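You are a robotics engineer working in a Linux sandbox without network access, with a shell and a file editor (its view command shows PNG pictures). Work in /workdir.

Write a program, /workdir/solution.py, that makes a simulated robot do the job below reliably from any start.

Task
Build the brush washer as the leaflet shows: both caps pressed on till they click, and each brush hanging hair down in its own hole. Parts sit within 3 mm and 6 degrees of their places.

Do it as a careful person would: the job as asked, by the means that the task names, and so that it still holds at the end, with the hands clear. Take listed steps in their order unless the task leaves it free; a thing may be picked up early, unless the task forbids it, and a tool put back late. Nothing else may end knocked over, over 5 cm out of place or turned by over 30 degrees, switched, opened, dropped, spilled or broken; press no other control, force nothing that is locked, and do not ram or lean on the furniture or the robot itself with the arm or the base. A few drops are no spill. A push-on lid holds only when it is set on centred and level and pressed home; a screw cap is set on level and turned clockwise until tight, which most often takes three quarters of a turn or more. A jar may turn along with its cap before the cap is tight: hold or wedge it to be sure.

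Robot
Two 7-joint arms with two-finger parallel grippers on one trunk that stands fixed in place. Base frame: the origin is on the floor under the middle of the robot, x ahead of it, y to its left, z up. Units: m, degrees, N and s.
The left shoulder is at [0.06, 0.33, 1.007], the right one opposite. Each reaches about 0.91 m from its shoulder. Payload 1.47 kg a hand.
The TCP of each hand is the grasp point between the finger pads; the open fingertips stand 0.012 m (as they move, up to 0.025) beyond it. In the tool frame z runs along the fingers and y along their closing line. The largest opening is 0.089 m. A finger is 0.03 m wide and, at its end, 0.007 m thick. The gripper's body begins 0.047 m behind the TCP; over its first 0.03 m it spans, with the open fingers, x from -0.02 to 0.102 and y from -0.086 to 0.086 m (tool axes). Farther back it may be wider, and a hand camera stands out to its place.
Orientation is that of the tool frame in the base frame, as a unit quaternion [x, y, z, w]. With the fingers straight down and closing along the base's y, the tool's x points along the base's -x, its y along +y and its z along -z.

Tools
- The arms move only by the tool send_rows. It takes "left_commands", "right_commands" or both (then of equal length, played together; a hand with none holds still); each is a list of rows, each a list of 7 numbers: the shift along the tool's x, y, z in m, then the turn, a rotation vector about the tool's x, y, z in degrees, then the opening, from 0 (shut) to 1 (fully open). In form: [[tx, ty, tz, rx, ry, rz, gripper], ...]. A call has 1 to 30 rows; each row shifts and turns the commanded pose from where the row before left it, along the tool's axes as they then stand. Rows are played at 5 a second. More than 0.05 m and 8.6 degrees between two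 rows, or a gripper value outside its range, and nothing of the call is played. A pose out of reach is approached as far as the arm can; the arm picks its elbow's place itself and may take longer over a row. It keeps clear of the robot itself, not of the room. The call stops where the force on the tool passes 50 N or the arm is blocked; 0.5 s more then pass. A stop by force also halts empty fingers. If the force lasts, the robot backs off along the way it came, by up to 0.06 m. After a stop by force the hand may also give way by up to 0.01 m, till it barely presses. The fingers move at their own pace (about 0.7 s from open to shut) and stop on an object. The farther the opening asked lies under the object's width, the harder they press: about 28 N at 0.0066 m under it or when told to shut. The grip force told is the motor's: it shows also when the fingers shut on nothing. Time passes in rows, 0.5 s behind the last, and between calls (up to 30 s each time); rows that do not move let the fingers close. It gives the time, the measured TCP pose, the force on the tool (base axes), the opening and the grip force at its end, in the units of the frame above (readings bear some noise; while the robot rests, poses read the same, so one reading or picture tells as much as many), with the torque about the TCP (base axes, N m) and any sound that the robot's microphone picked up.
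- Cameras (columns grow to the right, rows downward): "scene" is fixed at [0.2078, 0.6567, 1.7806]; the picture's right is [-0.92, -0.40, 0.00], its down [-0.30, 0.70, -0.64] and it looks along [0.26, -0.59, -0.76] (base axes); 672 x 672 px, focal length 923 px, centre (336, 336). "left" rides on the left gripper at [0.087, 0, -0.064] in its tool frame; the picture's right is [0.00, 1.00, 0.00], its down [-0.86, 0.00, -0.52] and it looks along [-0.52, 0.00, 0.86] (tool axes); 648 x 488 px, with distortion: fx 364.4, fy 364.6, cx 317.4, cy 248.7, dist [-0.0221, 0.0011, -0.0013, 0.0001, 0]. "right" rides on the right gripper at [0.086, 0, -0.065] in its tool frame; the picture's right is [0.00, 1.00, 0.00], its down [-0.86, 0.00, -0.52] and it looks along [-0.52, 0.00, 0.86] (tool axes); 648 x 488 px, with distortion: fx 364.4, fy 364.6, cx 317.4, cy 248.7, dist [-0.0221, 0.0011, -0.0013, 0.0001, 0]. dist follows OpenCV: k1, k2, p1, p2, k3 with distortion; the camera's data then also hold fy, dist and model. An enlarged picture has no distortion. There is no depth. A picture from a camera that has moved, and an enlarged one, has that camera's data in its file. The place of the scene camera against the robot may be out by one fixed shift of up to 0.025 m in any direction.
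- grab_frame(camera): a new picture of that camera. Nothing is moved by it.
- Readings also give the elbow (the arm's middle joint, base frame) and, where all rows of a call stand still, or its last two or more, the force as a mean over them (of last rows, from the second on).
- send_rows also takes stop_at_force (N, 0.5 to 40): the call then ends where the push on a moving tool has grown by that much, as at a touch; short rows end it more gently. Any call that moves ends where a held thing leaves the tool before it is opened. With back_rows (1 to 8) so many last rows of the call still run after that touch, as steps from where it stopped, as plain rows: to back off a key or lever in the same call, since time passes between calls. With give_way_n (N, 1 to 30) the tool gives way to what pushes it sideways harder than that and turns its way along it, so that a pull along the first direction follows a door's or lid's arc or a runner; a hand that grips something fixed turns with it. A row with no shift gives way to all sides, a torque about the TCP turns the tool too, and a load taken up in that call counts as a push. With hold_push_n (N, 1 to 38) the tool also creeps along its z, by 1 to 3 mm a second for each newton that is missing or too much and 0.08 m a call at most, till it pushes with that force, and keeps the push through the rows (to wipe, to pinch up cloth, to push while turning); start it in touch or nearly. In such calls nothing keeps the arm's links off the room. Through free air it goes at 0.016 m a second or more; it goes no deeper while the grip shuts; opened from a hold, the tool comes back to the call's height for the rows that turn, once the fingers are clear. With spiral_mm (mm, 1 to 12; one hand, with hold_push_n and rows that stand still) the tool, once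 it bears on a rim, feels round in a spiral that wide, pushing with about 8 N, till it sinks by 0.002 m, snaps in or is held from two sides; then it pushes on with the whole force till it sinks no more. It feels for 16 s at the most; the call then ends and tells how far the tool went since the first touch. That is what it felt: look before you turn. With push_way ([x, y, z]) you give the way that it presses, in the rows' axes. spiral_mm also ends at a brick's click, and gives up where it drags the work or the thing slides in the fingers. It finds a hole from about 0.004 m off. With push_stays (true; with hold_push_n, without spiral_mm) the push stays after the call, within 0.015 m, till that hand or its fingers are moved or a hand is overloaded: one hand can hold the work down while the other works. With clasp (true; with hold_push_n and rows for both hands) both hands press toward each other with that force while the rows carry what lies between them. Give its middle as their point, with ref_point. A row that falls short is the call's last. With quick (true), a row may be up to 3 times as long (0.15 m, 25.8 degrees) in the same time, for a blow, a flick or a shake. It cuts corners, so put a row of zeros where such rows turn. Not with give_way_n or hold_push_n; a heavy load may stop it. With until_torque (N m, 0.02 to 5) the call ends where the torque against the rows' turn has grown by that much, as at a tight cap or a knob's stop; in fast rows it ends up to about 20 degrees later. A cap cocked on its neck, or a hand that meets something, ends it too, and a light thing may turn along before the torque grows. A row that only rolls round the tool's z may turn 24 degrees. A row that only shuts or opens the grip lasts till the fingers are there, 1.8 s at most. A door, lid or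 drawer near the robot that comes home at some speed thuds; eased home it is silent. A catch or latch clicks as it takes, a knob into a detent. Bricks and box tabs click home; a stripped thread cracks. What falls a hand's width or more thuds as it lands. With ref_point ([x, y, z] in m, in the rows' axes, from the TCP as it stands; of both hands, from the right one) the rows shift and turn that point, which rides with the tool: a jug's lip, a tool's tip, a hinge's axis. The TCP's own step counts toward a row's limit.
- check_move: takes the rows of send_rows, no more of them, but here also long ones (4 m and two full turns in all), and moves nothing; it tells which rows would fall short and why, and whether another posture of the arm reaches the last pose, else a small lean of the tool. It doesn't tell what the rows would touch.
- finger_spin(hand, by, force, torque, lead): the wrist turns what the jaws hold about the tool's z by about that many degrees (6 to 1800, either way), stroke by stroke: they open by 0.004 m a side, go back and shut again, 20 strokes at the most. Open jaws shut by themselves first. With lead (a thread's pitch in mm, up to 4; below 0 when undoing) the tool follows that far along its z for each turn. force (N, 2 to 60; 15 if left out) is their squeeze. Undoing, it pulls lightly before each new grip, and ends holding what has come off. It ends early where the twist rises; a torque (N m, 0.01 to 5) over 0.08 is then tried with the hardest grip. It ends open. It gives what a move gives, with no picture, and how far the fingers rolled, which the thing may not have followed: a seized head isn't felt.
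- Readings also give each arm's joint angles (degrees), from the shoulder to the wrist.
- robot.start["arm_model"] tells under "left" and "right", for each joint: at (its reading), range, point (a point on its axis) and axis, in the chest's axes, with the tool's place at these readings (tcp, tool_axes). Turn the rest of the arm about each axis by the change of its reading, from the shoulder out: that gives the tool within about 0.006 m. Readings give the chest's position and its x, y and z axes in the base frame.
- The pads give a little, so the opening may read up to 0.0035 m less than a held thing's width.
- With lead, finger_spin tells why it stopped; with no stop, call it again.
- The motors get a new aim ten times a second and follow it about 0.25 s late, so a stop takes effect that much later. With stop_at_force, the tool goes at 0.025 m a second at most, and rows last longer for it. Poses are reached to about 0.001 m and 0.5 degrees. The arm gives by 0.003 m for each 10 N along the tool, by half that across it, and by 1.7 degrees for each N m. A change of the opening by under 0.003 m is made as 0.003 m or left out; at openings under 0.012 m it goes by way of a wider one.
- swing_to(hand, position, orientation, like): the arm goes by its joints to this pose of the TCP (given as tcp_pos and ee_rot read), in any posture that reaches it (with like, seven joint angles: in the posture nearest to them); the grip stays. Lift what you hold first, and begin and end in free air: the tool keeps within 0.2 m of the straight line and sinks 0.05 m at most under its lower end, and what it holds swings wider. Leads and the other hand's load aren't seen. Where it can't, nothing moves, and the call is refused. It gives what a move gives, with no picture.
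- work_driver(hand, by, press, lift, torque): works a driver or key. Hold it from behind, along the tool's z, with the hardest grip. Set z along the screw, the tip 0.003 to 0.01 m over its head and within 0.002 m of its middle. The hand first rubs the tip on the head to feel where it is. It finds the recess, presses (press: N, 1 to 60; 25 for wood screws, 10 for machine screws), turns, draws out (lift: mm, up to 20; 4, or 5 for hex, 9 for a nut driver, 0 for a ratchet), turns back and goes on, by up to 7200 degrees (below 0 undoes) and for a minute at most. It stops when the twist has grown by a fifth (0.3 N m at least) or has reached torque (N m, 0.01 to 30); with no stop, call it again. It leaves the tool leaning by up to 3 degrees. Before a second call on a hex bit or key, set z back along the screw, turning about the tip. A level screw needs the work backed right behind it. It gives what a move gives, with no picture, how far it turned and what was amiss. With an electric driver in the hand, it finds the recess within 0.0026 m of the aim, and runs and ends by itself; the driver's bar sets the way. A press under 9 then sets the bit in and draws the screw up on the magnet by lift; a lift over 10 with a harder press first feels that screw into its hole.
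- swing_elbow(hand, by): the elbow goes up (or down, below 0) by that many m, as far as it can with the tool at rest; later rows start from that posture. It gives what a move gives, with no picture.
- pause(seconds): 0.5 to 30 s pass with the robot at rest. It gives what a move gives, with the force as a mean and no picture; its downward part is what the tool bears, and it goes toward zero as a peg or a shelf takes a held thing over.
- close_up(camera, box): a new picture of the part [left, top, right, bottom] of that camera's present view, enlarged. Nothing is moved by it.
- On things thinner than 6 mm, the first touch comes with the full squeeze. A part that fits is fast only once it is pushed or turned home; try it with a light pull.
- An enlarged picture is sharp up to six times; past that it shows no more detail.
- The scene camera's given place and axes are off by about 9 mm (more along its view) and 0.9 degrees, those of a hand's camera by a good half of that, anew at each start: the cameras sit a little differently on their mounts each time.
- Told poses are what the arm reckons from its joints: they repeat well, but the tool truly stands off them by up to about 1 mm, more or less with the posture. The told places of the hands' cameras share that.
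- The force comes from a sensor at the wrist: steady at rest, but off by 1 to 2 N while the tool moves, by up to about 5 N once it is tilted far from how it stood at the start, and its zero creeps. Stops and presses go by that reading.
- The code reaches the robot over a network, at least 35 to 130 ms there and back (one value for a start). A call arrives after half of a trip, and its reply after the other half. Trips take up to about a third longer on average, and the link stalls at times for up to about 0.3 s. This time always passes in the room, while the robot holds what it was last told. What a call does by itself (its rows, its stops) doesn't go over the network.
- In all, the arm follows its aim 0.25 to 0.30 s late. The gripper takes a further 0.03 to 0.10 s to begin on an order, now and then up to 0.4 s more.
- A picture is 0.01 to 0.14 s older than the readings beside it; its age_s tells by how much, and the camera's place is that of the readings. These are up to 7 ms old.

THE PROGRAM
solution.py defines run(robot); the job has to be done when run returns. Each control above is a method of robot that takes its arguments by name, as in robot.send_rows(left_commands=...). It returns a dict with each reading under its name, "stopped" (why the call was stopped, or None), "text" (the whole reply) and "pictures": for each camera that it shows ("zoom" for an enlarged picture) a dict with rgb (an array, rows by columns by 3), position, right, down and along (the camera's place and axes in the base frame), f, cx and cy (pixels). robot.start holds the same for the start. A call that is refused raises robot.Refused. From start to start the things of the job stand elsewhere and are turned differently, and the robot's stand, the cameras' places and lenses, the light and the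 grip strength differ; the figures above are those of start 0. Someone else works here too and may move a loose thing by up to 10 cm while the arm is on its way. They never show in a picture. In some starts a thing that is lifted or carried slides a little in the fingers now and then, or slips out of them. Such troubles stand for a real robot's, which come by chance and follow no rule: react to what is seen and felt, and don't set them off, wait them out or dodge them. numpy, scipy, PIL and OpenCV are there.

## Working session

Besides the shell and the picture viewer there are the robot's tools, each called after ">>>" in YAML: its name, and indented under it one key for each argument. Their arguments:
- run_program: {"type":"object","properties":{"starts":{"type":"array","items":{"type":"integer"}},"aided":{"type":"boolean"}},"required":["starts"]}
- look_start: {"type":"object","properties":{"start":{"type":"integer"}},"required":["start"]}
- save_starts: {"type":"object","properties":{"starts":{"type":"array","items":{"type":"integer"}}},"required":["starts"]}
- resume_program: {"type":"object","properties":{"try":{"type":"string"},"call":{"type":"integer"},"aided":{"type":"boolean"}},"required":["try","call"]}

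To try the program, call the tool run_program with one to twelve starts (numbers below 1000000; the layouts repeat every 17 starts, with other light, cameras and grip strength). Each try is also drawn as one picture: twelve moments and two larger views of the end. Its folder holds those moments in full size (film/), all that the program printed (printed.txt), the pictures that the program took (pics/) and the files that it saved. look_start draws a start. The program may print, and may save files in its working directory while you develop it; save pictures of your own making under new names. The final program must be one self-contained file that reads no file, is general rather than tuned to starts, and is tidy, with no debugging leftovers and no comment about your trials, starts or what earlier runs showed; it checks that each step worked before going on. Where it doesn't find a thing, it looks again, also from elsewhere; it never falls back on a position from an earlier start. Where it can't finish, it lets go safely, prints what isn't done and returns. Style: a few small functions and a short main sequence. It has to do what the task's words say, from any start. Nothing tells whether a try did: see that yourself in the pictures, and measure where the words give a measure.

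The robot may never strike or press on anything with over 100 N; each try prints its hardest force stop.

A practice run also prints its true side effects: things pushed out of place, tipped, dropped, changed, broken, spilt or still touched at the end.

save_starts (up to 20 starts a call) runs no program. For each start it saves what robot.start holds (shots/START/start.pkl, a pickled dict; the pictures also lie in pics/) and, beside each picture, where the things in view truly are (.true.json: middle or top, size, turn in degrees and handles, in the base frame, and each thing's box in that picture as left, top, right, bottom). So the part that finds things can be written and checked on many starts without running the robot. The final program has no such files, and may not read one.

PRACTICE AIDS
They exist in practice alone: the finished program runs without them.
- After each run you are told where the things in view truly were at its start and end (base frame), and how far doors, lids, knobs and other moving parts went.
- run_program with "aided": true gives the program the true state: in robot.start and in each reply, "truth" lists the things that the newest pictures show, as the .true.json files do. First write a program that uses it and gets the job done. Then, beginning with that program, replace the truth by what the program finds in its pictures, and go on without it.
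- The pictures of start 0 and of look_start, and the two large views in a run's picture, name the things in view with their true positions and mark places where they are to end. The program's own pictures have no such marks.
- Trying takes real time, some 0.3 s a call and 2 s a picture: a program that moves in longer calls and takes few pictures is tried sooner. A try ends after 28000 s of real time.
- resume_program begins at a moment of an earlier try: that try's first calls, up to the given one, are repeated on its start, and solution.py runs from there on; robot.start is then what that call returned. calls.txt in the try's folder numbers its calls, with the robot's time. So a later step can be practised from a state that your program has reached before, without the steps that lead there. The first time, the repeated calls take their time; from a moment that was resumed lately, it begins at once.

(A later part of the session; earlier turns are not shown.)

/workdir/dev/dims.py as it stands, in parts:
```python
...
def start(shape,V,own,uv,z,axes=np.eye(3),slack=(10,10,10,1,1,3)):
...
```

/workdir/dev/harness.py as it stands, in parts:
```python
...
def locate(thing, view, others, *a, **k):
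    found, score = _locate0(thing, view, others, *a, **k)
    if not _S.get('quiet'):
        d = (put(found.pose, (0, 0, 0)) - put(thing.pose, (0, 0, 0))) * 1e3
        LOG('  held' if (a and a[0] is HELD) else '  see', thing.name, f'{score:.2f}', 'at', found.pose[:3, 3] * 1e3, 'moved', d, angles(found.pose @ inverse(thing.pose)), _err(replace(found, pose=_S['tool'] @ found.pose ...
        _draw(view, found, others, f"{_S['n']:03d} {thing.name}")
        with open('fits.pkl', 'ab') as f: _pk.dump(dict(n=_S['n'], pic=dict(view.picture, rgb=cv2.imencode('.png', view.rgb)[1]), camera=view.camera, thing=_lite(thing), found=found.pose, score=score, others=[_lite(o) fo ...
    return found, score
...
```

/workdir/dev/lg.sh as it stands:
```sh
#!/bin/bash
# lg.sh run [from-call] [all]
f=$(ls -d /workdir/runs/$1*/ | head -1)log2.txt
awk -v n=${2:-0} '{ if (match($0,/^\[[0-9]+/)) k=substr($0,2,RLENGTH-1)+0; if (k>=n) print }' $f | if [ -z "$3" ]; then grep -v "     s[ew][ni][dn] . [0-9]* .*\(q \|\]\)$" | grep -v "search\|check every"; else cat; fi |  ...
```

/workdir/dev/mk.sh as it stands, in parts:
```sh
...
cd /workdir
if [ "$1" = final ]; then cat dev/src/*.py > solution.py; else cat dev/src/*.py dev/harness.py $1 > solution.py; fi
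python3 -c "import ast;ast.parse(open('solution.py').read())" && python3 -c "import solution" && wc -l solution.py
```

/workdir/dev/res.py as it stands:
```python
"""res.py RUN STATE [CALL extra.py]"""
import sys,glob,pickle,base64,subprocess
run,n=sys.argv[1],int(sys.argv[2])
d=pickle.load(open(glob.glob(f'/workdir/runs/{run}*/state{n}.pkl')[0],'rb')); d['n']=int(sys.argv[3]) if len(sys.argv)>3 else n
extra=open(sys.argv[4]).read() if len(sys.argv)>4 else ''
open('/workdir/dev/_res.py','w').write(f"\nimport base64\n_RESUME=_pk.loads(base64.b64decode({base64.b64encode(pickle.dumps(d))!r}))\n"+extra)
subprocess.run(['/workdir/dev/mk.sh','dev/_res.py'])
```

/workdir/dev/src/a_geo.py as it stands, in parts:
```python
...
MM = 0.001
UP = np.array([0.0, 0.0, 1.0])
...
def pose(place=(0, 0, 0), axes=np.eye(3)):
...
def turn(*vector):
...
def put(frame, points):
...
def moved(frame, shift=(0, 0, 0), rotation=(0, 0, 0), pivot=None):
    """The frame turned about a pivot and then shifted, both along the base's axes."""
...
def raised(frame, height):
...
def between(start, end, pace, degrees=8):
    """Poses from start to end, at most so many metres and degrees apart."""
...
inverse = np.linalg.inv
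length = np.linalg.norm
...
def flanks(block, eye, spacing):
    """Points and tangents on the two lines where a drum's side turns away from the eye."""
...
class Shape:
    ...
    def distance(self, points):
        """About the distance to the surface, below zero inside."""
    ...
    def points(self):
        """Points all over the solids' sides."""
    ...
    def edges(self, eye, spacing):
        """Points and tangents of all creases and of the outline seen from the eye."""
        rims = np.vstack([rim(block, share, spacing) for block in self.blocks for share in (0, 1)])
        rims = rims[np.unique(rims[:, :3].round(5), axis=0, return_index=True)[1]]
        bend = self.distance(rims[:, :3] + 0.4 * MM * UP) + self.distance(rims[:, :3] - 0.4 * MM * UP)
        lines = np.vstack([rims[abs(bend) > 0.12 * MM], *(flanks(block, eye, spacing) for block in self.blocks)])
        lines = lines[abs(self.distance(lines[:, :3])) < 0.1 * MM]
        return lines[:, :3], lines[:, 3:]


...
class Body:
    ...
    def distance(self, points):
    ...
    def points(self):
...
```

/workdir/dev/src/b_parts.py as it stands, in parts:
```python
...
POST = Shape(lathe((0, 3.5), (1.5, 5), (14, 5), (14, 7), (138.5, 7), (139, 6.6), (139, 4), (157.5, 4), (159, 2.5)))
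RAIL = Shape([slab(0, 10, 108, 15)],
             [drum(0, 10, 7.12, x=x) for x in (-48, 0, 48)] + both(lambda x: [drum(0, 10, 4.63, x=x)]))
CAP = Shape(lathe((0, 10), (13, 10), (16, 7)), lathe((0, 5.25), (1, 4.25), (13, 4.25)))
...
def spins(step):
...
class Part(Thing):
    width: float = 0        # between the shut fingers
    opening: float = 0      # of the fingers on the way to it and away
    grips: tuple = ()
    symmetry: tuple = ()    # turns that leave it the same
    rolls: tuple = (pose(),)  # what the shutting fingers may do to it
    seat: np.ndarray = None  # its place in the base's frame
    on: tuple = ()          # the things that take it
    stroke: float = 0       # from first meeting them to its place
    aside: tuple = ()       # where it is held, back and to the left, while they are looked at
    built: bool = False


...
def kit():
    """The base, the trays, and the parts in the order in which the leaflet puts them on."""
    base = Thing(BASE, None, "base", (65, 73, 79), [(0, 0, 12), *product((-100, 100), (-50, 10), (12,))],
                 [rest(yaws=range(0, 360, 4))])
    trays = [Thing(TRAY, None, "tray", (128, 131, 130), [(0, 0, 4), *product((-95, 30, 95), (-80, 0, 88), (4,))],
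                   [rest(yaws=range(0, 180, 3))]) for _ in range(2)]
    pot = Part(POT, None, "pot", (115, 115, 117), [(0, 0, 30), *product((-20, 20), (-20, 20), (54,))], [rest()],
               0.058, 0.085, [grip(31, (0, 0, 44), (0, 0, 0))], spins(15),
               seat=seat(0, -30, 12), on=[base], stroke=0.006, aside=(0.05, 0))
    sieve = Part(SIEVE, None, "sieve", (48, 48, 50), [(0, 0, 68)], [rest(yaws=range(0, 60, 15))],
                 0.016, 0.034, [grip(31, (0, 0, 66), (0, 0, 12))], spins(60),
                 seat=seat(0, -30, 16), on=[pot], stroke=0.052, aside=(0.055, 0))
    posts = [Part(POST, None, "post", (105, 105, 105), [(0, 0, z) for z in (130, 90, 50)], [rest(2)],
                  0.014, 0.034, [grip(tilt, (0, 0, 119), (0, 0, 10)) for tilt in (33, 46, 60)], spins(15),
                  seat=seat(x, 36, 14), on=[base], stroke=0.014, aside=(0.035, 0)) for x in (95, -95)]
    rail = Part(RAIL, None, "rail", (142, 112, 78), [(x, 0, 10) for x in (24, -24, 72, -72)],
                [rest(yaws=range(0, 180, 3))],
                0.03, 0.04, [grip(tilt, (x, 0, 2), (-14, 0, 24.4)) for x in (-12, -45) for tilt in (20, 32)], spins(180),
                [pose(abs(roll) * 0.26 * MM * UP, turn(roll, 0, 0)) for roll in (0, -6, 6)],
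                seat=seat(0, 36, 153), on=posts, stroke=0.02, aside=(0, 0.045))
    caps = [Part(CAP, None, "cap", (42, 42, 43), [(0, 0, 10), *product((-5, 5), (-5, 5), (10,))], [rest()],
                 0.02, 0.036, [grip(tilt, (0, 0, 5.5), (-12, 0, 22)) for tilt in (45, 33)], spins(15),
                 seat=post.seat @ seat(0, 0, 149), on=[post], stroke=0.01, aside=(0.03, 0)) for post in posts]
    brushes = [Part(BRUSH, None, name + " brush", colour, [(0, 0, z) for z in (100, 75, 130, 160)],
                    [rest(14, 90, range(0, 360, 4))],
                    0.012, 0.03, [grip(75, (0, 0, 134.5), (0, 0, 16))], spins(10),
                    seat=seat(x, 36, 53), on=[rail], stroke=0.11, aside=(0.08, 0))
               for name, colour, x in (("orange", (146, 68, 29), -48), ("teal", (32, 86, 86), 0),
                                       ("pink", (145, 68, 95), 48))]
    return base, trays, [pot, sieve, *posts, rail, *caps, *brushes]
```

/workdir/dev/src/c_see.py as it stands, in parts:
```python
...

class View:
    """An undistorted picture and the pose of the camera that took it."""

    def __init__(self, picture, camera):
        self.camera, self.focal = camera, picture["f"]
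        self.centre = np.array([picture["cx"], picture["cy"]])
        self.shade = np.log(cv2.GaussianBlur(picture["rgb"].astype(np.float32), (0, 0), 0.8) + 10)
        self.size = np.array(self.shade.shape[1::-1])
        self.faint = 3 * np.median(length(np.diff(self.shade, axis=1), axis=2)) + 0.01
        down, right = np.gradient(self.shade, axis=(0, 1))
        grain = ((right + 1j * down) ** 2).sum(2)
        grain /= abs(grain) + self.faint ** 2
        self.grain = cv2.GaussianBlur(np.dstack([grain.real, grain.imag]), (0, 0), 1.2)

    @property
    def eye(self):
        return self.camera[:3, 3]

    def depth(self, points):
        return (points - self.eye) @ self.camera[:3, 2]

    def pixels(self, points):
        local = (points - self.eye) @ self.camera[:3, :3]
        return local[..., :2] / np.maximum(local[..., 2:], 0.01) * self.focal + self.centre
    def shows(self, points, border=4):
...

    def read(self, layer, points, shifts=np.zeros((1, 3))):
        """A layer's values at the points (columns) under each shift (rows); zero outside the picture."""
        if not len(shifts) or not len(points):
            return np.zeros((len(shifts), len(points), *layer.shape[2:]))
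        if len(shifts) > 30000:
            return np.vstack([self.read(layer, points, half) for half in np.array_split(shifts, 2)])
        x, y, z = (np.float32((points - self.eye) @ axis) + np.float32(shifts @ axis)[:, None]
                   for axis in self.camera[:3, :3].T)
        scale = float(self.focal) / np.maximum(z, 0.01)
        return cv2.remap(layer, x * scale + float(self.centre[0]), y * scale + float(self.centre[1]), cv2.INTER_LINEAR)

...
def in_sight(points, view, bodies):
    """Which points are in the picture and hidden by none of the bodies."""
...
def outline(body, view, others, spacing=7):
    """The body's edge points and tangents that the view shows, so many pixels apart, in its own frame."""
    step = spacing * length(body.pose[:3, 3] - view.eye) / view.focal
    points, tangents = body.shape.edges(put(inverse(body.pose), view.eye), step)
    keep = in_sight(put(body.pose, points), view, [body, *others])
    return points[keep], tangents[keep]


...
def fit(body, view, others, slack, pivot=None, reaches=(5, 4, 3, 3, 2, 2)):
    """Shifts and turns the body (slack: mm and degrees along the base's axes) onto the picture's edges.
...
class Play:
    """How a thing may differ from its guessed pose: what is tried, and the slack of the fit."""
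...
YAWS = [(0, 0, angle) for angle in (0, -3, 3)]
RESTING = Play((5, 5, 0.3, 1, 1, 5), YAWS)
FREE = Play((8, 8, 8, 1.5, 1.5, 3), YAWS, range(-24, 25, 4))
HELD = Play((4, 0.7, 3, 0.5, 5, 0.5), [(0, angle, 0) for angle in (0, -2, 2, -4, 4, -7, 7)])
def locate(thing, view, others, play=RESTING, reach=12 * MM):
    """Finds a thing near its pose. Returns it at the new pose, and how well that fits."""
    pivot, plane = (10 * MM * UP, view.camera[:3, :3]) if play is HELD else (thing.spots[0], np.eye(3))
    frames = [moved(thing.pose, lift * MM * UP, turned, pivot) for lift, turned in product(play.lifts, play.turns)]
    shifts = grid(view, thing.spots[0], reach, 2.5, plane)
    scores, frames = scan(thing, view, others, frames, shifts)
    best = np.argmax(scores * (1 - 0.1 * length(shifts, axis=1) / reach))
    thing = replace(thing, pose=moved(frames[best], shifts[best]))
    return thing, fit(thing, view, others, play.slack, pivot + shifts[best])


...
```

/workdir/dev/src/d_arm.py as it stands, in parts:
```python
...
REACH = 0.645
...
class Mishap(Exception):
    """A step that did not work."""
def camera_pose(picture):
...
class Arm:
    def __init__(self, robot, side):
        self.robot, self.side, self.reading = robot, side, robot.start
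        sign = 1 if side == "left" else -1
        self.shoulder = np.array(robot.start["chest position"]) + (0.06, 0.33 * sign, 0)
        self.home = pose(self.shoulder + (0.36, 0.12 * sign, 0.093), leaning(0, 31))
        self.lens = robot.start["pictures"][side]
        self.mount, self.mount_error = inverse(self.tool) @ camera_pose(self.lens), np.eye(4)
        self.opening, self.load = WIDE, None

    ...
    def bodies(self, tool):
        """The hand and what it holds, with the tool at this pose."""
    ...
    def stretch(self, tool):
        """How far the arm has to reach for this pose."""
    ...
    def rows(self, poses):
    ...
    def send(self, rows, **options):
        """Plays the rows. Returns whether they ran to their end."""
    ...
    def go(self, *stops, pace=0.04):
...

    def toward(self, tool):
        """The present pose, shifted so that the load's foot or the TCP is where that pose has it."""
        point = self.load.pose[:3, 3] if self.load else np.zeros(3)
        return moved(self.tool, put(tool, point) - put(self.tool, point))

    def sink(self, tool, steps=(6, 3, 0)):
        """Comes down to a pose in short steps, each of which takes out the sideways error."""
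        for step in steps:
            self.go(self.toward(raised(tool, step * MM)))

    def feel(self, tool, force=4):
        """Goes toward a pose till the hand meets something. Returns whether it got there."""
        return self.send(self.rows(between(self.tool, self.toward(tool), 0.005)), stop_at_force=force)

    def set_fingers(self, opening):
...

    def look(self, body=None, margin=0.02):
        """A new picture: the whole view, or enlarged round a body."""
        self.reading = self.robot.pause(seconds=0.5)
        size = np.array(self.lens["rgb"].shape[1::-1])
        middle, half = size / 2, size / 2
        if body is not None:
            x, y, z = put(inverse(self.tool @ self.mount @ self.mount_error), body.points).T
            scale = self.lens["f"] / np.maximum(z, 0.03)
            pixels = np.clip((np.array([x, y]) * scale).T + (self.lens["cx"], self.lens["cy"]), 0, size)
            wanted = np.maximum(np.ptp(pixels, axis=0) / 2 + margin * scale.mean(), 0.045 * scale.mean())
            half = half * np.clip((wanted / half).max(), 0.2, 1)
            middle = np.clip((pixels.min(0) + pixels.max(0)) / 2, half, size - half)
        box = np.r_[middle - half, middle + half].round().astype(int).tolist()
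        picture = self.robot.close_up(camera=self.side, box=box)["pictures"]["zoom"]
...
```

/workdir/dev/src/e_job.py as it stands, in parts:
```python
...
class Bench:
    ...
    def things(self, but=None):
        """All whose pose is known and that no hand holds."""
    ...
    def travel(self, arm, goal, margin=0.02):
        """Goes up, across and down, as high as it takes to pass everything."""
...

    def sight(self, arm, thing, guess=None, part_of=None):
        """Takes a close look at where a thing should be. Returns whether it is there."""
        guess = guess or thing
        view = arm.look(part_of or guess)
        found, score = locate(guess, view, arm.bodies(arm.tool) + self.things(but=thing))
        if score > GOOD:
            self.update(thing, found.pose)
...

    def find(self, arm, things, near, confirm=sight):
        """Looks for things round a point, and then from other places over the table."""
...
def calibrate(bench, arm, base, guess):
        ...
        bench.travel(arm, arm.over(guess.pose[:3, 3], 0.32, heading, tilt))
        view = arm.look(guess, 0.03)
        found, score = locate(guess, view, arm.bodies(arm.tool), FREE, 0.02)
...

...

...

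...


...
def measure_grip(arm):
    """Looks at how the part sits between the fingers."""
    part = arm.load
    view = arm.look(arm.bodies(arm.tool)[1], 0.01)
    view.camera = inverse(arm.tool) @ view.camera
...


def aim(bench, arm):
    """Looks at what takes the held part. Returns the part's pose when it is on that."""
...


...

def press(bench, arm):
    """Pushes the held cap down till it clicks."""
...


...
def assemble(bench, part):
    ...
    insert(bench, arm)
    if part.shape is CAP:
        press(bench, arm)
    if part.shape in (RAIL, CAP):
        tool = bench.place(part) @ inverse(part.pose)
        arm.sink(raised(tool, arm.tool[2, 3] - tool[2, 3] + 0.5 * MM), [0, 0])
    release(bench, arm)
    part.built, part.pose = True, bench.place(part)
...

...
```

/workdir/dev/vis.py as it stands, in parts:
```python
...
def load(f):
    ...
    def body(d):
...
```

View /workdir/out/a.png

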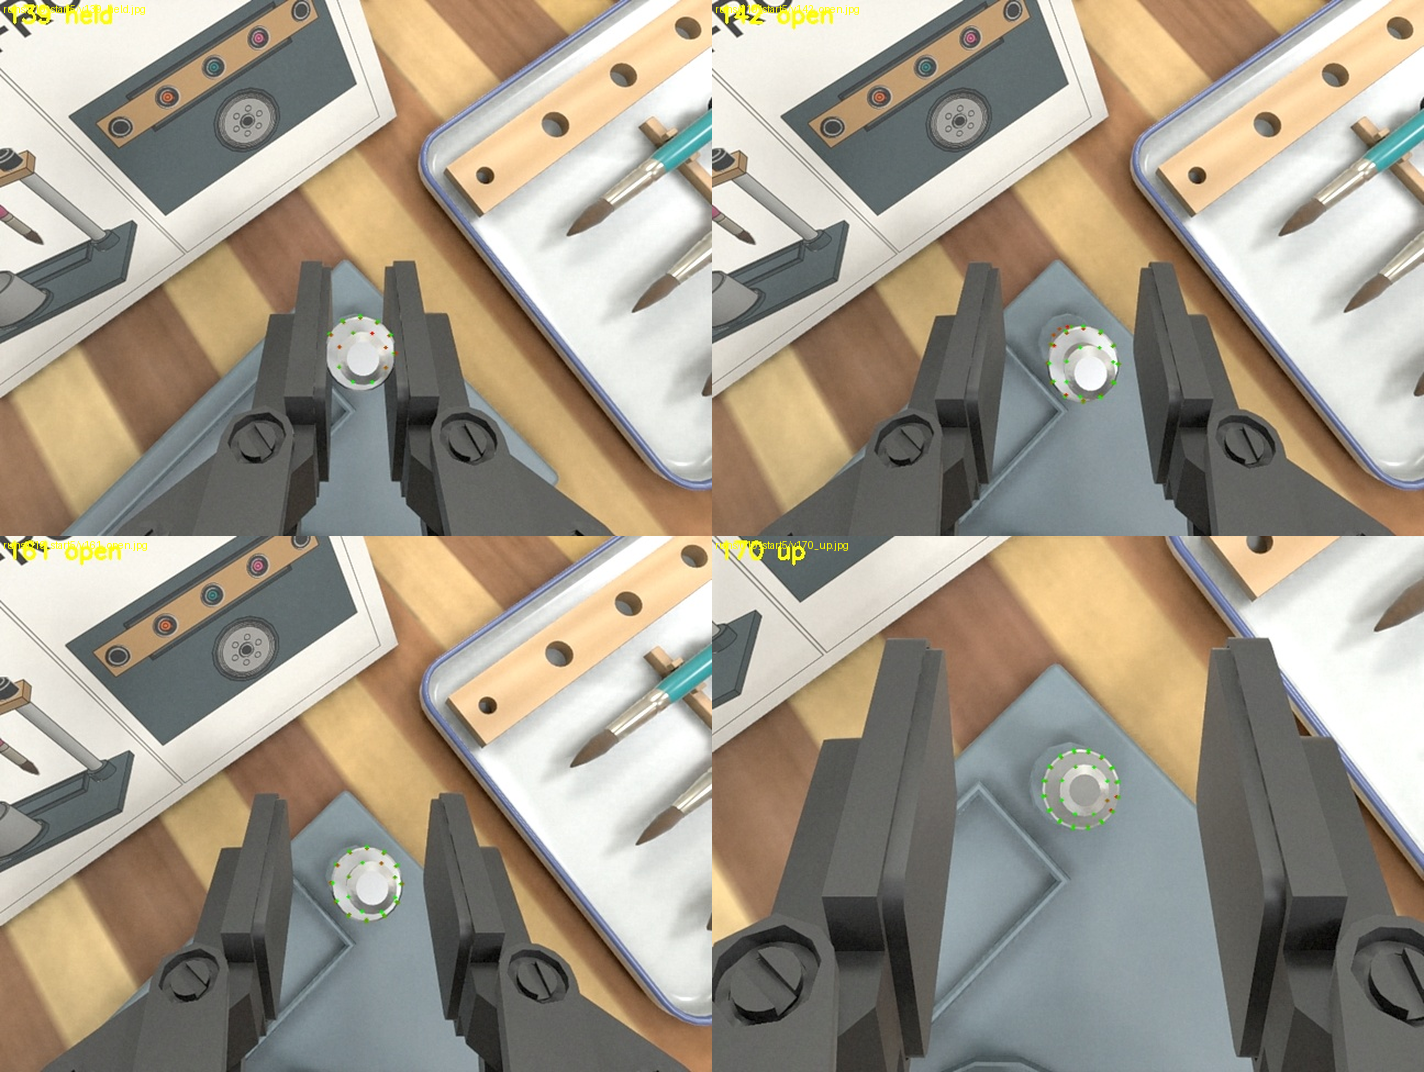

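```bash
cd /workdir
python3 - <<'E'
def sub(p,*pairs):
    s=open(p).read()
    for a,b in pairs:
        assert s.count(a)==1,(p,a,s.count(a))
        s=s.replace(a,b)
    open(p,'w').write(s)
sub('dev/src/a_geo.py',("""        bend = self.distance(rims[:, :3] + 0.4 * MM * UP) + self.distance(rims[:, :3] - 0.4 * MM * UP)
        lines = np.vstack([rims[abs(bend) > 0.12 * MM], *(flanks(block, eye, spacing) for block in self.blocks)])
""","""        bend = np.max([abs(self.distance(rims[:, :3] + step) + self.distance(rims[:, :3] - step))
                       for step in (0.4 * MM * UP, 0.4 * MM * np.cross(rims[:, 3:], UP))], axis=0)
        lines = np.vstack([rims[bend > 0.12 * MM], *(flanks(block, eye, spacing) for block in self.blocks)])
"""))
s=open('dev/src/c_see.py').read()
i,j=s.index('class View:'),s.index('    @property\n    def eye')
s=s[:i]+'''class Lens:
    """Where a camera is, and how it maps points to a picture's pixels."""

    def __init__(self, picture, camera):
        self.camera, self.focal = camera, picture["f"]
        self.centre, self.size = np.array([picture["cx"], picture["cy"]]), np.array(picture["rgb"].shape[1::-1])

'''+s[j:]
s=s.replace('''    def read(self, layer''','''
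class View(Lens):
    """An undistorted picture, prepared for finding edges and colours."""

    def __init__(self, picture, camera):
        super().__init__(picture, camera)
        self.shade = np.log(cv2.GaussianBlur(picture["rgb"].astype(np.float32), (0, 0), 0.8) + 10)
        self.faint = 3 * np.median(length(np.diff(self.shade, axis=1), axis=2)) + 0.01
        down, right = np.gradient(self.shade, axis=(0, 1))
        grain = ((right + 1j * down) ** 2).sum(2)
        grain /= abs(grain) + self.faint ** 2
        self.grain = cv2.GaussianBlur(np.dstack([grain.real, grain.imag]), (0, 0), 1.2)

    def read(self, layer''')
open('dev/src/c_see.py','w').write(s)
sub('dev/src/c_see.py',("step = spacing * length(body.pose[:3, 3] - view.eye) / view.focal","step = spacing * length(body.points - view.eye, axis=1).min() / view.focal"),
("""FREE = Play(""","""LEANING = Play((0.4, 0.4, 0.3, 2, 2, 0), YAWS[:1])
FREE = Play("""),
("""    thing = replace(thing, pose=moved(frames[best], shifts[best]))
    return thing, fit(thing, view, others, play.slack, pivot + shifts[best])
""","""    frame, pivot = moved(frames[best], shifts[best]), pivot + shifts[best]
    if play is LEANING:
        frame, pivot = moved(thing.pose, 0, np.degrees(np.cross(UP, shifts[best]) / 0.15)), thing.pose[:3, 3]
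    thing = replace(thing, pose=frame)
    return thing, fit(thing, view, others, play.slack, pivot)
"""))
s=open('dev/src/d_arm.py').read()
i=s.index('    def look(')
s=s[:i]+'''    def lens(self, tool):
        return Lens(self.sample, tool @ self.mount @ self.mount_error)

    def vantage(self, tool, points):
        """The pose nearest to this one from which the camera sees the points past the hand and its load."""
        shifts = np.array(list(product(np.arange(-0.2, 0.21, 0.02), np.arange(-0.2, 0.21, 0.02), (0, 0.04))))
        for shift in sorted(shifts, key=length):
            trial = moved(tool, shift)
            lens = self.lens(trial)
            if (self.stretch(trial) < REACH - 0.01 and lens.shows(points, 60).all()
                    and in_sight(points, lens, self.bodies(trial)).all()):
                return trial
        raise Mishap(f"the {self.side} camera has no clear view")

    def look(self, points=None, margin=0.02):
        """A new picture: the whole view, or enlarged round some points."""
        self.reading = self.robot.pause(seconds=0.5)
        lens = self.lens(self.tool)
        middle = half = lens.size / 2
        if points is not None:
            pixels = np.clip(lens.pixels(points), 0, lens.size)
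            scale = lens.focal / max(lens.depth(points).mean(), 0.03)
            wanted = np.maximum(np.ptp(pixels, axis=0) / 2 + margin * scale, 0.04 * scale)
            half = half * np.clip((wanted / half).max(), 0.2, 1)
            middle = np.clip((pixels.min(0) + pixels.max(0)) / 2, half, lens.size - half)
        box = np.r_[middle - half, middle + half].round().astype(int).tolist()
        picture = self.robot.close_up(camera=self.side, box=box)["pictures"]["zoom"]
        return View(picture, camera_pose(picture) @ self.mount_error)
'''
open('dev/src/d_arm.py','w').write(s)
sub('dev/src/d_arm.py',("""        self.lens = robot.start["pictures"][side]
        self.mount, self.mount_error = inverse(self.tool) @ camera_pose(self.lens), np.eye(4)
""","""        self.sample = robot.start["pictures"][side]
        self.mount, self.mount_error = inverse(self.tool) @ camera_pose(self.sample), np.eye(4)
"""),
('''    def toward(self, tool):
        """The present pose, shifted so that the load's foot or the TCP is where that pose has it."""
        point = self.load.pose[:3, 3] if self.load else np.zeros(3)
        return moved(self.tool, put(tool, point) - put(self.tool, point))

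    def sink(self, tool, steps=(6, 3, 0)):
        """Comes down to a pose in short steps, each of which takes out the sideways error."""
        for step in steps:
            self.go(self.toward(raised(tool, step * MM)))

    def feel(self, tool, force=4):
        """Goes toward a pose till the hand meets something. Returns whether it got there."""
        return self.send(self.rows(between(self.tool, self.toward(tool), 0.005)), stop_at_force=force)
''','''    def toward(self, tool, point):
        """The present pose, shifted so that a point of the load, or else the TCP, is where that pose has it."""
        point = put(self.load.pose, point) if self.load else np.zeros(3)
        return moved(self.tool, put(tool, point) - put(self.tool, point))

    def sink(self, tool, steps, point=(0, 0, 0)):
        """Comes down to a pose in short steps (mm), each of which takes out the sideways error."""
        for step in steps:
            self.go(self.toward(raised(tool, step * MM), point))

    def feel(self, tool, point=(0, 0, 0), force=4):
        """Goes toward a pose till the hand meets something. Returns whether it got there."""
        return self.send(self.rows(between(self.tool, self.toward(tool, point), 0.005)), stop_at_force=force)
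'''))
sub('dev/src/b_parts.py',("""    aside: tuple = ()       # where it is held, back and to the left, while they are looked at
""","""    mouths: tuple = ((0, 0, 0),)  # own points that meet them
"""),(", aside=(0.05, 0))",")"),(", aside=(0.055, 0))",")"),(", aside=(0.035, 0))",")"),(", aside=(0, 0.045))",", mouths=[(0.095, 0, 0), (-0.095, 0, 0)])"),(", aside=(0.03, 0))",")"),(", aside=(0.08, 0))",")"))
s=open('dev/src/e_job.py').read()
i,j=s.index('def aim('),s.index('def press(')
s=s[:i]+'''def aim(bench, arm, mouth):
    """Looks at what takes this point of the held part. Returns how far that is from where it should be."""
    part = arm.load
    for _ in range(2):
        frame = raised(bench.place(part), part.stroke)
        point = put(frame, mouth)
        taker = min(part.on, key=lambda thing: length(thing.pose[:2, 3] - point[:2]))
        ring = point + [put(turned, (part.width / 2 + 0.006, 0, 0)) for turned in spins(45)]
        bench.travel(arm, arm.vantage(raised(frame, 0.025) @ inverse(part.pose), np.vstack([point, ring])))
        if bench.sight(arm, taker, points=ring if taker.shape is POST else point + (ring - point) * 2):
            return 0 * point if taker is bench.base else put(taker.pose @ inverse(bench.place(taker)), point) - point
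        bench.find(arm, [bench.base], bench.base.pose[:3, 3])
    raise Mishap(f"the {taker.name} is not in its place")


def enter(bench, arm, nudge):
    """Brings the held part onto what takes it, mouth by mouth. Returns whether it went down to its place."""
    part = arm.load
    offsets = [aim(bench, arm, mouth) * (1, 1, 0) + nudge for mouth in part.mouths]
    measure_grip(arm)
    place = bench.place(part)
    tipped = place @ pose(axes=turn(0, 3 * np.sign(part.mouths[0][0]), 0))
    for mouth, offset in zip(part.mouths, offsets):
        tool = moved(tipped, put(place, mouth) - put(tipped, mouth) + offset + part.stroke * UP) @ inverse(part.pose)
        if mouth is part.mouths[0]:
            bench.travel(arm, raised(tool, 0.012), margin=0.005)
        arm.sink(tool, (8, 5, 2) if mouth is part.mouths[0] else (3, 2), mouth)
        if not arm.feel(raised(tool, -min(0.006, part.stroke / 2)), mouth):
            return False
    tool = moved(place, offsets[0] * (part.on[0].shape is not POST)) @ inverse(part.pose)
    if part.on[0].shape is POST:
        arm.go(raised(tool, arm.tool[2, 3] - tool[2, 3]))
    arm.feel(raised(tool, -0.004))
    return arm.tool[2, 3] - tool[2, 3] < 0.004


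def insert(bench, arm):
    for nudge in ((0, 0), (0, 0), (1.3, 0), (-1.3, 0), (0, 1.3), (0, -1.3)):
        if enter(bench, arm, np.array([*nudge, 0]) * MM):
            return
        arm.go(raised(arm.tool, 0.03), pace=0.01)
    raise Mishap(f"the {arm.load.name} does not go in")


'''+s[j:]
open('dev/src/e_job.py','w').write(s)
sub('dev/src/e_job.py',("""    def sight(self, arm, thing, guess=None, part_of=None):""","""    def sight(self, arm, thing, guess=None, points=None):"""),
("""        guess = guess or thing
        view = arm.look(part_of or guess)
        found, score = locate(guess, view, arm.bodies(arm.tool) + self.things(but=thing))
""","""        stands = thing.shape is POST and thing.built
        guess = replace(thing, pose=self.place(thing)) if stands else guess or thing
        view = arm.look(guess.points if points is None else points)
        others = arm.bodies(arm.tool) + self.things(but=thing)
        found, score = locate(guess, view, others, *((LEANING, 6 * MM) if stands else ()))
"""),("arm.look(guess, 0.03)","arm.look(guess.points, 0.03)"),("arm.look(arm.bodies(arm.tool)[1], 0.01)","arm.look(arm.bodies(arm.tool)[1].points, 0.01)"),
("""    if part.shape is CAP:
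        press(bench, arm)
    if part.shape in (RAIL, CAP):
        tool = bench.place(part) @ inverse(part.pose)
        arm.sink(raised(tool, arm.tool[2, 3] - tool[2, 3] + 0.5 * MM), [0, 0])
""","""    if part.shape is CAP:
        press(bench, arm)
"""))
sub('dev/harness.py',("'FREE' if a and a[0] is FREE else","'FREE' if a and a[0] is FREE else 'LEANING' if a and a[0] is LEANING else"))
E
python3 dev/res.py 018 168
```

```text
967 solution.py
```

>>> resume_program:
  try: "018_start5"
  call: 168
  aided: true

```text
start 5: the program ran to its end; ended at 500 s after 222 calls; force stops 0; side effects: none; picture: runs/020_start5/film.png
truly, at the start (base frame, m): washer base middle [0.64, -0.137, 0.774], turned -83.0 degrees; rinsing pot middle [0.592, 0.205, 0.792], turned -87.0 degrees; pot sieve middle [0.596, 0.115, 0.801], turned -87.0 degrees; washer post middle [0.682, 0.214, 0.845], turned -87.0 degrees; washer post middle [0.685, 0.154, 0.845], turned -87.0 degrees; brush rail middle [0.711, -0.422, 0.769], turned -91.0 degrees; orange brush middle [0.621, -0.423, 0.778], turned -1.0 degrees; teal brush middle [0.665, -0.423, 0.778], turned -1.0 degrees; pink brush middle [0.577, -0.422, 0.778], turned -1.0 degrees; post cap middle [0.688, 0.064, 0.772], turned -87.0 degrees; post cap middle [0.634, 0.062, 0.772], turned -87.0 degrees
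truly, at the end (base frame, m): washer base middle [0.64, -0.137, 0.774], turned -83.0 degrees; rinsing pot middle [0.611, -0.14, 0.8], turned -113.0 degrees; pot sieve middle [0.611, -0.141, 0.813], turned -83.0 degrees; washer post middle [0.688, -0.226, 0.853], turned -108.0 degrees; washer post middle [0.664, -0.038, 0.853], turned -105.0 degrees; brush rail middle [0.676, -0.132, 0.918], turned -82.0 degrees; orange brush middle [0.671, -0.086, 0.9], turned 4.0 degrees; teal brush middle [0.676, -0.131, 0.9], turned 3.0 degrees; pink brush middle [0.681, -0.179, 0.9], turned 4.0 degrees; post cap middle [0.664, -0.038, 0.931], turned -90.0 degrees; post cap middle [0.688, -0.226, 0.931], turned -101.0 degrees; hanging part tray middle [0.643, -0.421, 0.768], turned -92.0 degrees
truly, parts that move: brush drawer slides from 0 (shut) to 300 (open) mm: 0 at the start, 0 to 0 on the way, 0 at the end; tube drawer slides from 0 (shut) to 300 (open) mm: 0 at the start, 0 to 0 on the way, 0 at the end
```

```bash
cd /workdir; W=150 dev/lg.sh 020 0 all | sed 's/ q \[.*\]//' | awk '/===== cap/{c++} c<2' | head -90
```

```text
[171 0s] ===== rail
[172 0s] check every row is in reach
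[172 0s] PLAN rail right grip [0] head 89 roll 0.01 ext 0.597 crowd 3.0; head 97 roll -0.01 ext 0.590 crowd 0.0; 1.3s
[173 233s] send r 19 [ 712.3 -430.7 894.5] F [0.0, -0.7, 0.8] w 88.3
[175 234s] see rail 0.87 at [ 712.2 -421.6 764.7] moved [0.1 1. 0.4] [-0.3 0. -0. ] err [1.1 0.4 0.7] tilt 0
[176 236s] send r 3 [ 711.3 -428.8 824. ] F [-0.5, -0.4, 0.6] w 39.5 q 
[178 237s] see rail 0.88 at [ 712.1 -421.6 764.6] moved [-0.1 0. -0.1] [0.4 0.2 0. ] err [1.1 0.4 0.6] tilt 0
[179 238s] send r 1 [ 711.5 -428.6 818. ] F [-0.2, -0.5, 1.0] w 39.5 q 
[180 239s] send r 1 [ 711.8 -428.8 812.7] F [-0.3, -0.7, 0.9] w 39.5 q 
[181 240s] send r 4 [ 712. -428.8 794.3] F [-0.2, -0.8, 0.8] w 39.5 q 
[182 241s] send r 1 [ 712. -428.7 794.4] F [0.1, -0.9, 1.2] w 30.0 q 
[183 242s] send r 2 [ 711.5 -429.2 814.7] F [-0.3, -0.7, 0.0] w 30.0 q 
[184 246s] send r 15 [ 619.6 -120. 986.4] F [-0.3, -0.6, 0.4] w 30.0
[186 247s] see post 0.72 at [664.1 -37.8 774.3] moved [0.1 0.3 0. ] [-1.5 -1.1 -0. ] err [0.7 0.8 0.8] tilt 1
[187 249s] send r 5 [ 619.4 -220.8 987. ] F [-0.3, -0.8, 0.3] w 30.0 q 
[189 250s] see post 0.64 at [ 689. -225.6 772.8] moved [0.6 0.9 0.1] [ 0.2 -2.1 -0. ] err [ 1.1 0.7 -0.8] tilt 2
[191 252s] held rail 0.84 at [-3.1 0.5 30.3] moved [ 0.2 0.5 -0.1] [0.2 0.1 0. ] err [0.7 1.2 0.6] tilt 1
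[192 254s] send r 5 [ 675.8 -134.3 979.5] F [-0.3, -0.5, 0.6] w 30.0 q 
[193 255s] send r 1 [ 676.3 -134.5 975.6] F [-0.4, -0.5, 0.5] w 30.0 q 
[194 256s] send r 1 [ 676.1 -136.4 971.9] F [-0.3, -0.4, 0.6] w 30.0 q 
[195 256s] send r 1 [ 675.7 -134. 969.5] F [0.0, -0.7, 0.7] w 30.0 q 
[196 257s] send r 2 [ 676. -134.1 961.4] F [-0.4, -0.5, 0.5] w 30.0 q 
[197 258s] send r 1 [ 673.2 -138.4 960.2] F [-0.1, -0.6, 0.3] w 30.0 q 
[198 259s] send r 1 [ 672.7 -139.5 960. ] F [-0.1, -0.7, 0.4] w 30.0 q 
[199 260s] send r 2 [ 673.6 -137.8 950.3] F [-0.4, -0.7, 0.3] w 30.0 q 
[200 261s] send r 1 [ 679.3 -141.3 951.2] F [-0.3, -1.2, 0.8] w 30.0 q 
[201 263s] send r 3 [ 679.2 -140.8 943.5] F [-0.6, -0.7, 1.0] w 30.0 q stopped in row 3 (right hand): 
[202 264s] send r 1 [ 679.2 -140.9 943.5] F [-0.4, -1.0, 0.8] w 40.5 q 
[203 265s] send r 3 [ 678.5 -140.7 1018. ] F [-0.5, -0.9, 0.7] w 40.5 q 
[204 266s] send r 1 [ 678.5 -140.6 1018.3] F [-0.4, -0.5, 1.0] w 88.7 q 
[206 267s] see rail 0.89 at [ 675.3 -129.9 913.2] moved [-2.8 3.3 0.7] [-0.8 -0.3 -0.4] err [0.4 1.1 0.2] tilt 0
[207 272s] send r 17 [ 419.5 -450.8 1098.7] F [1.0, -0.6, -0.3] w 88.7
[207 272s] ===== cap
[208 272s] check every row is in reach
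[208 272s] PLAN cap right grip [0] head 23 roll 0.01 ext 0.472 crowd 2.6; head 7 roll -0.01 ext 0.411 crowd 0.5; 1.3s
[209 277s] send r 21 [626.4 60.4 893.9] F [0.7, -1.0, 0.0] w 88.7
[211 278s] see cap 0.96 at [633.3 61.5 763.8] moved [-0.3 0.3 -0.1] [-0. -0.2 -3. ] err [-0.7 -0.4 -0.2] tilt 0
[212 280s] send r 2 [626.8 59.8 823. ] F [0.6, -0.9, -0.1] w 35.9 q 
[214 281s] see cap 0.86 at [633.6 61.7 763.8] moved [0.3 0.2 0. ] [ 0.2 0. -0. ] err [-0.4 -0.2 -0.2] tilt 0
[215 282s] send r 1 [627.2 59.6 818. ] F [0.4, -0.9, 0.0] w 35.9 q 
[216 283s] send r 1 [626.9 59. 811.3] F [0.4, -0.9, -0.1] w 35.9 q 
[217 284s] send r 4 [627.4 59.2 793. ] F [0.5, -0.8, 0.1] w 35.9 q 
[218 286s] send r 1 [627.3 59.3 793.2] F [0.6, -0.6, 0.2] w 19.6 q 
[219 287s] send r 2 [627.1 59.5 812.3] F [0.5, -1.0, -0.2] w 19.6 q 
[220 290s] send r 14 [ 642.6 -229.3 985.3] F [0.4, -0.8, -0.1] w 19.6
[222 292s] see post 0.71 at [ 688.7 -226.7 772.8] moved [ 0.3 -0.2 0.1] [-1.1 -1.6 0. ] err [ 0.6 0.3 -0.7] tilt 1
[224 293s] held cap 0.82 at [-15.4 0.4 25.5] moved [ 0.4 0.4 -0.2] [0. 0.4 0. ] err [ 0.2 -0.6 0.2] tilt 1
[225 294s] send r 3 [ 680.5 -225.8 973.1] F [1.0, -1.0, 0.1] w 19.6 q 
[226 295s] send r 1 [ 679.1 -224.8 968.7] F [1.0, -0.6, 0.0] w 19.6 q 
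[227 296s] send r 1 [ 680. -224.9 965.7] F [0.9, -0.5, -0.4] w 19.6 q 
[228 297s] send r 1 [ 679.4 -226.4 962.4] F [0.7, -0.9, -0.1] w 19.6 q 
[229 298s] send r 2 [ 680.2 -225.3 956.2] F [0.7, -0.9, 0.1] w 19.6 q 
[230 299s] send r 1 [ 684.3 -228. 955.9] F [0.8, -0.4, 0.0] w 19.6 q 
[231 300s] send r 2 [ 684.2 -228.2 954. ] F [0.8, -0.7, 0.6] w 19.6 q stopped in row 2 (right hand): 
[232 301s] send r 1 [ 684.3 -228. 953.8] F [0.7, -0.8, 4.7] w 19.6 q 
[233 302s] send r 1 [ 684.9 -228. 953.9] F [0.8, -0.8, 7.6] w 19.6 q 
[234 302s] send r 1 [ 684.6 -227.6 953.7] F [0.5, -0.4, 11.9] w 19.6 q 
[235 303s] send r 1 [ 684.3 -227.1 953.3] F [0.5, -0.4, 15.2] w 19.6 q 
[236 304s] send r 1 [ 684.9 -228. 952.7] F [0.1, -0.2, 18.2] w 19.6 q heard: snap
[237 305s] send r 1 [ 684. -227.7 952.8] F [0.3, -0.1, 21.6] w 19.6 q 
[238 306s] send r 1 [ 684.6 -228.5 952.3] F [0.5, -0.5, 25.2] w 19.6 q 
[239 306s] send r 1 [ 683.9 -227.2 951.7] F [0.6, 0.1, 27.8] w 19.6 q 
[240 307s] send r 1 [ 685. -227. 951.8] F [0.7, 0.7, 31.0] w 19.6 q 
[241 308s] send r 1 [ 684.3 -227.2 951.8] F [0.4, 0.8, 35.1] w 19.6 q 
[242 309s] send r 1 [ 684.6 -227.6 951.7] F [0.0, 1.4, 38.5] w 19.6 q 
[243 310s] send r 1 [ 684.6 -227.4 951.7] F [0.7, 1.6, 41.8] w 19.6 q 
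[244 311s] send r 1 [ 683.2 -228.6 951.7] F [1.6, 2.4, 33.1] w 19.6 q 
[245 312s] send r 1 [ 682.6 -229.3 951.8] F [1.5, 2.1, 22.1] w 19.6 q 
[246 312s] send r 1 [ 682.7 -229.4 951.8] F [1.0, 2.2, 12.5] w 19.6 q 
[247 313s] send r 1 [ 682.7 -228.8 951.9] F [0.8, 1.7, 3.1] w 19.6 q 
[248 314s] send r 1 [ 683. -229.7 951.9] F [0.4, 1.2, 1.4] w 19.6 q 
[249 315s] send r 1 [ 683.3 -231.4 951.7] F [1.0, -0.5, 0.2] w 35.5 q 
[250 316s] send r 3 [ 683.3 -231.1 1026.1] F [0.6, -0.2, -0.2] w 35.5 q 
[251 318s] send r 1 [ 683.5 -231.5 1026.1] F [0.8, -0.6, -0.2] w 88.7 q 
[253 319s] see cap 0.79 at [ 687.6 -224.1 921.9] moved [-2.9 3.4 0.3] [-0.7 -0.4 0.2] err [-0.4 -0.1 -1.1] tilt 1
[254 322s] send r 12 [ 418.8 -449.5 1099.7] F [0.8, -0.1, -0.5] w 88.7
[255 323s] swin r 0 [ 419.9 -450.2 1100.2] F [0.7, -0.2, 0.1] w 88.7
```

View /workdir/runs/020_start5/film.png

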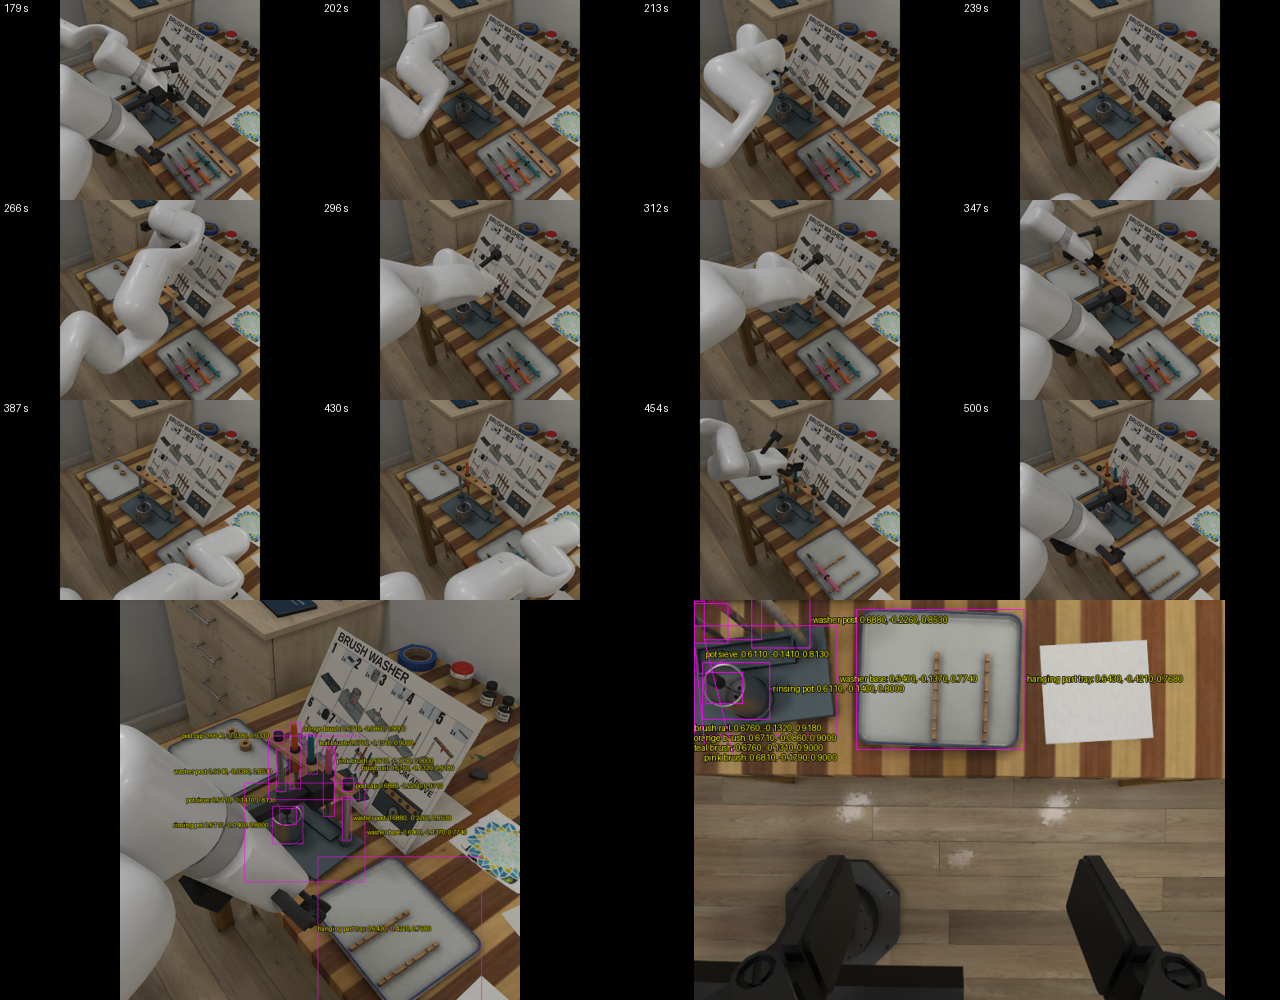

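```bash
cd /workdir
W=130 dev/lg.sh 020 255 all | sed 's/ q \[.*\]//; s/ q $//' | grep -v check | awk '/===== teal/{c++} c<1' | grep -v "send l" | head -90; dev/lg.sh 020 330 | head -40
```

```text
[255 323s] swin r 0 [ 419.9 -450.2 1100.2] F [0.7, -0.2, 0.1] w 88.7
[255 323s] ===== cap
[256 323s] PLAN cap left grip [0] head -16 roll 0.01 ext 0.457 crowd 2.6; head -23 roll -0.00 ext 0.484 crowd 0.5; 1.3s
[259 330s] see cap 0.95 at [688.7 64. 763.8] moved [-0.1 -0.1 -0.1] [ 0.1 -0.3 0.1] err [ 0.6 -0. -0.2] tilt 0
[262 333s] see cap 0.81 at [688.7 64. 763.8] moved [ 0.1 0.1 -0. ] [ 0.2 0.2 -3. ] err [ 0.6 0.1 -0.2] tilt 0
[270 342s] see post 0.76 at [663.4 -38.2 774.3] moved [-0.6 -0.1 0.1] [-1.1 -0.8 0. ] err [ 0.3 -0.1 0.8] tilt 1
[272 343s] held cap 0.81 at [-16. 0.8 26.9] moved [0.2 0.8 0.1] [-0. 1.6 -0. ] err [ 0.2 -0.9 -0.1] tilt 1
[302 370s] see cap 0.86 at [662.4 -38.7 923.2] moved [-3.6 0.4 -0.1] [-0.1 0.3 0.1] err [-0.4 -0.7 0.2] tilt 1
[303 375s] ===== orange brush
[304 375s] PLAN orange brush right grip [0] head 269 roll -0.00 ext 0.521 crowd 3.8; head -3 roll -0.01 ext 0.395 crowd 0.2; 0.5s
[305 380s] send r 20 [ 620.2 -474.5 893.5] F [-0.1, -0.1, 1.5] w 88.7
[307 381s] see orange brush 0.66 at [ 622.1 -336.7 777.3] moved [-1. -0.8 -0. ] [ 0.1 -0. -0. ] err [-0.7 -0.6 -0.3] tilt 90
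[308 382s] send r 2 [ 619.4 -475.2 823.4] F [-0.2, -0.2, 0.6] w 30.4
[310 383s] see orange brush 0.62 at [ 621.8 -336.6 777.4] moved [-0.3 0.1 0.1] [ 0.1 -0. 0.1] err [-0.9 -0.6 -0.3] tilt 90
[311 384s] send r 1 [ 618.6 -474.9 817.5] F [-0.2, -0.2, 1.1] w 30.4
[312 385s] send r 1 [ 619. -475. 811.2] F [0.1, -0.3, 1.2] w 30.4
[313 387s] send r 4 [ 619.4 -475.3 793.4] F [0.1, 0.1, 1.3] w 30.4
[314 388s] send r 1 [ 619.4 -475.4 793.4] F [0.0, -0.1, 1.1] w 11.6
[315 389s] send r 2 [ 619.1 -475.5 813.6] F [-0.2, -0.3, 0.6] w 11.6
[316 394s] send r 23 [ 596.6 -145. 1086.8] F [1.5, -0.6, -0.3] w 11.6
[318 396s] see rail 0.82 at [ 674.6 -132.3 913.1] moved [-0.7 -2.3 -0.1] [ 0.4 -1. 1.2] err [-1.4 0.8 0.1] tilt 0
[320 397s] held orange brush 0.52 at [-130.8 0.3 48.7] moved [-0.5 0.1 -1.9] [ 0. -0. 0.1] err [-1.4 0.5 0.9] tilt 1
[321 399s] send r 5 [ 655.5 -84. 1074. ] F [1.4, -0.5, 0.2] w 11.6
[322 400s] send r 1 [ 655.3 -84.3 1069.7] F [1.6, -0.7, -0.5] w 11.6
[323 401s] send r 1 [ 655.3 -84.2 1067.4] F [1.5, -0.6, 0.2] w 11.6
[324 402s] send r 1 [ 655.6 -84. 1064.1] F [1.5, -0.7, 0.2] w 11.6
[325 403s] send r 2 [ 654.7 -83.3 1056. ] F [1.7, -0.4, -0.1] w 11.6
[326 408s] send r 22 [656.2 -85.5 953.5] F [1.6, -0.3, 0.5] w 11.6 stopped in row 22 (right
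[327 409s] send r 1 [656.1 -85.6 953.2] F [1.6, -0.5, 0.3] w 30.4
[328 410s] send r 3 [ 655.7 -84.8 1028.8] F [1.7, -0.3, 0.4] w 30.4
[329 412s] send r 1 [ 655.9 -85.4 1027.9] F [1.9, -0.5, 0.2] w 88.7
[331 413s] see orange brush 0.55 at [669. -85.6 813. ] moved [-1.6 -0.7 0.1] [-0.1 -0.5 3.1] err [-1.5 0. -0. ] tilt 0
[332 417s] send r 14 [ 419.6 -448.8 1101.8] F [0.9, 0.1, 0.2] w 88.7
[331 413s] see orange brush 0.55 at [669. -85.6 813. ] moved [-1.6 -0.7 0.1] [-0.1 -0.5 3.1] err [-1.5 0. -0. ] tilt 0
[332 417s] ===== teal brush
[333 417s] PLAN teal brush right grip [0] head 269 roll -0.00 ext 0.563 crowd 3.4; head -3 roll -0.01 ext 0.381 crowd 0.3; 0.6s
[336 423s] see teal brush 0.69 at [ 665.3 -337.6 778.2] moved [-1.9 -0.8 0.1] [ 0.2 -0. -0.2] err [-0.8 -0.6 -0.1] tilt 90
[339 426s] see teal brush 0.66 at [ 665.1 -337.5 777.7] moved [-0.2 0.1 -0.5] [-0.2 0. 0.1] err [-0.8 -0.4 -0.3] tilt 90
[347 438s] see rail 0.71 at [ 675.1 -132.7 913. ] moved [ 0.5 -0.4 -0.1] [ 0.2 0. -0.1] err [-0.9 0.3 0. ] tilt 0
[349 439s] held teal brush 0.52 at [-130.6 0.7 49. ] moved [-0.5 0.8 -2.3] [-0. -0.2 -0.1] err [-1.3 -0.6 1.1] tilt 1
[355 450s] send r 22 [ 661.3 -130.6 952.7] F [1.9, -0.4, 0.9] w 11.6 q [-112, -21, 133, 120, -137, 28, 164] stopped in row 22 (right hand): 
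[360 455s] see teal brush 0.61 at [ 675. -130.7 812.7] moved [-1.7 1.9 0.2] [-0.2 -0.7 3.2] err [-0.8 0. -0.3] tilt 0
[361 458s] ===== pink brush
[362 458s] PLAN pink brush right grip [0] head 269 roll -0.00 ext 0.480 crowd 4.2; head -3 roll -0.01 ext 0.372 crowd 0.4; 0.5s
[365 464s] see pink brush 0.68 at [ 576.7 -335.6 779. ] moved [-1.9 -0.7 1.4] [ 0.9 -0. -0.4] err [-0.5 -1.5 0.2] tilt 90
[368 467s] see pink brush 0.60 at [ 577.1 -335.2 778.8] moved [ 0.4 0.4 -0.2] [-0.1 0. -0.2] err [-0.4 -1.1 0.1] tilt 90
[376 479s] see rail 0.80 at [ 675.1 -132.3 913.1] moved [-0. 0.4 0. ] [-0. -0. -0.2] err [-1. -0.3 0.1] tilt 0
[378 481s] held pink brush 0.41 at [-130. 0. 48.4] moved [ 0.3 0.3 -1.5] [0. 0.1 0.1] err [-0.7 -0.2 1. ] tilt 1
[384 492s] send r 22 [ 664.9 -178. 951.8] F [2.1, -0.4, 0.9] w 11.6 q [-122, -17, 139, 123, -144, 31, 166] stopped in row 22 (right hand): 
[389 496s] see pink brush 0.48 at [ 678.7 -178.6 812.2] moved [-4.2 1.5 0.2] [-0.2 -0.1 0.4] err [-1.3 0.2 -0.8] tilt 0
[390 500s] END real 453 cpu 11
```

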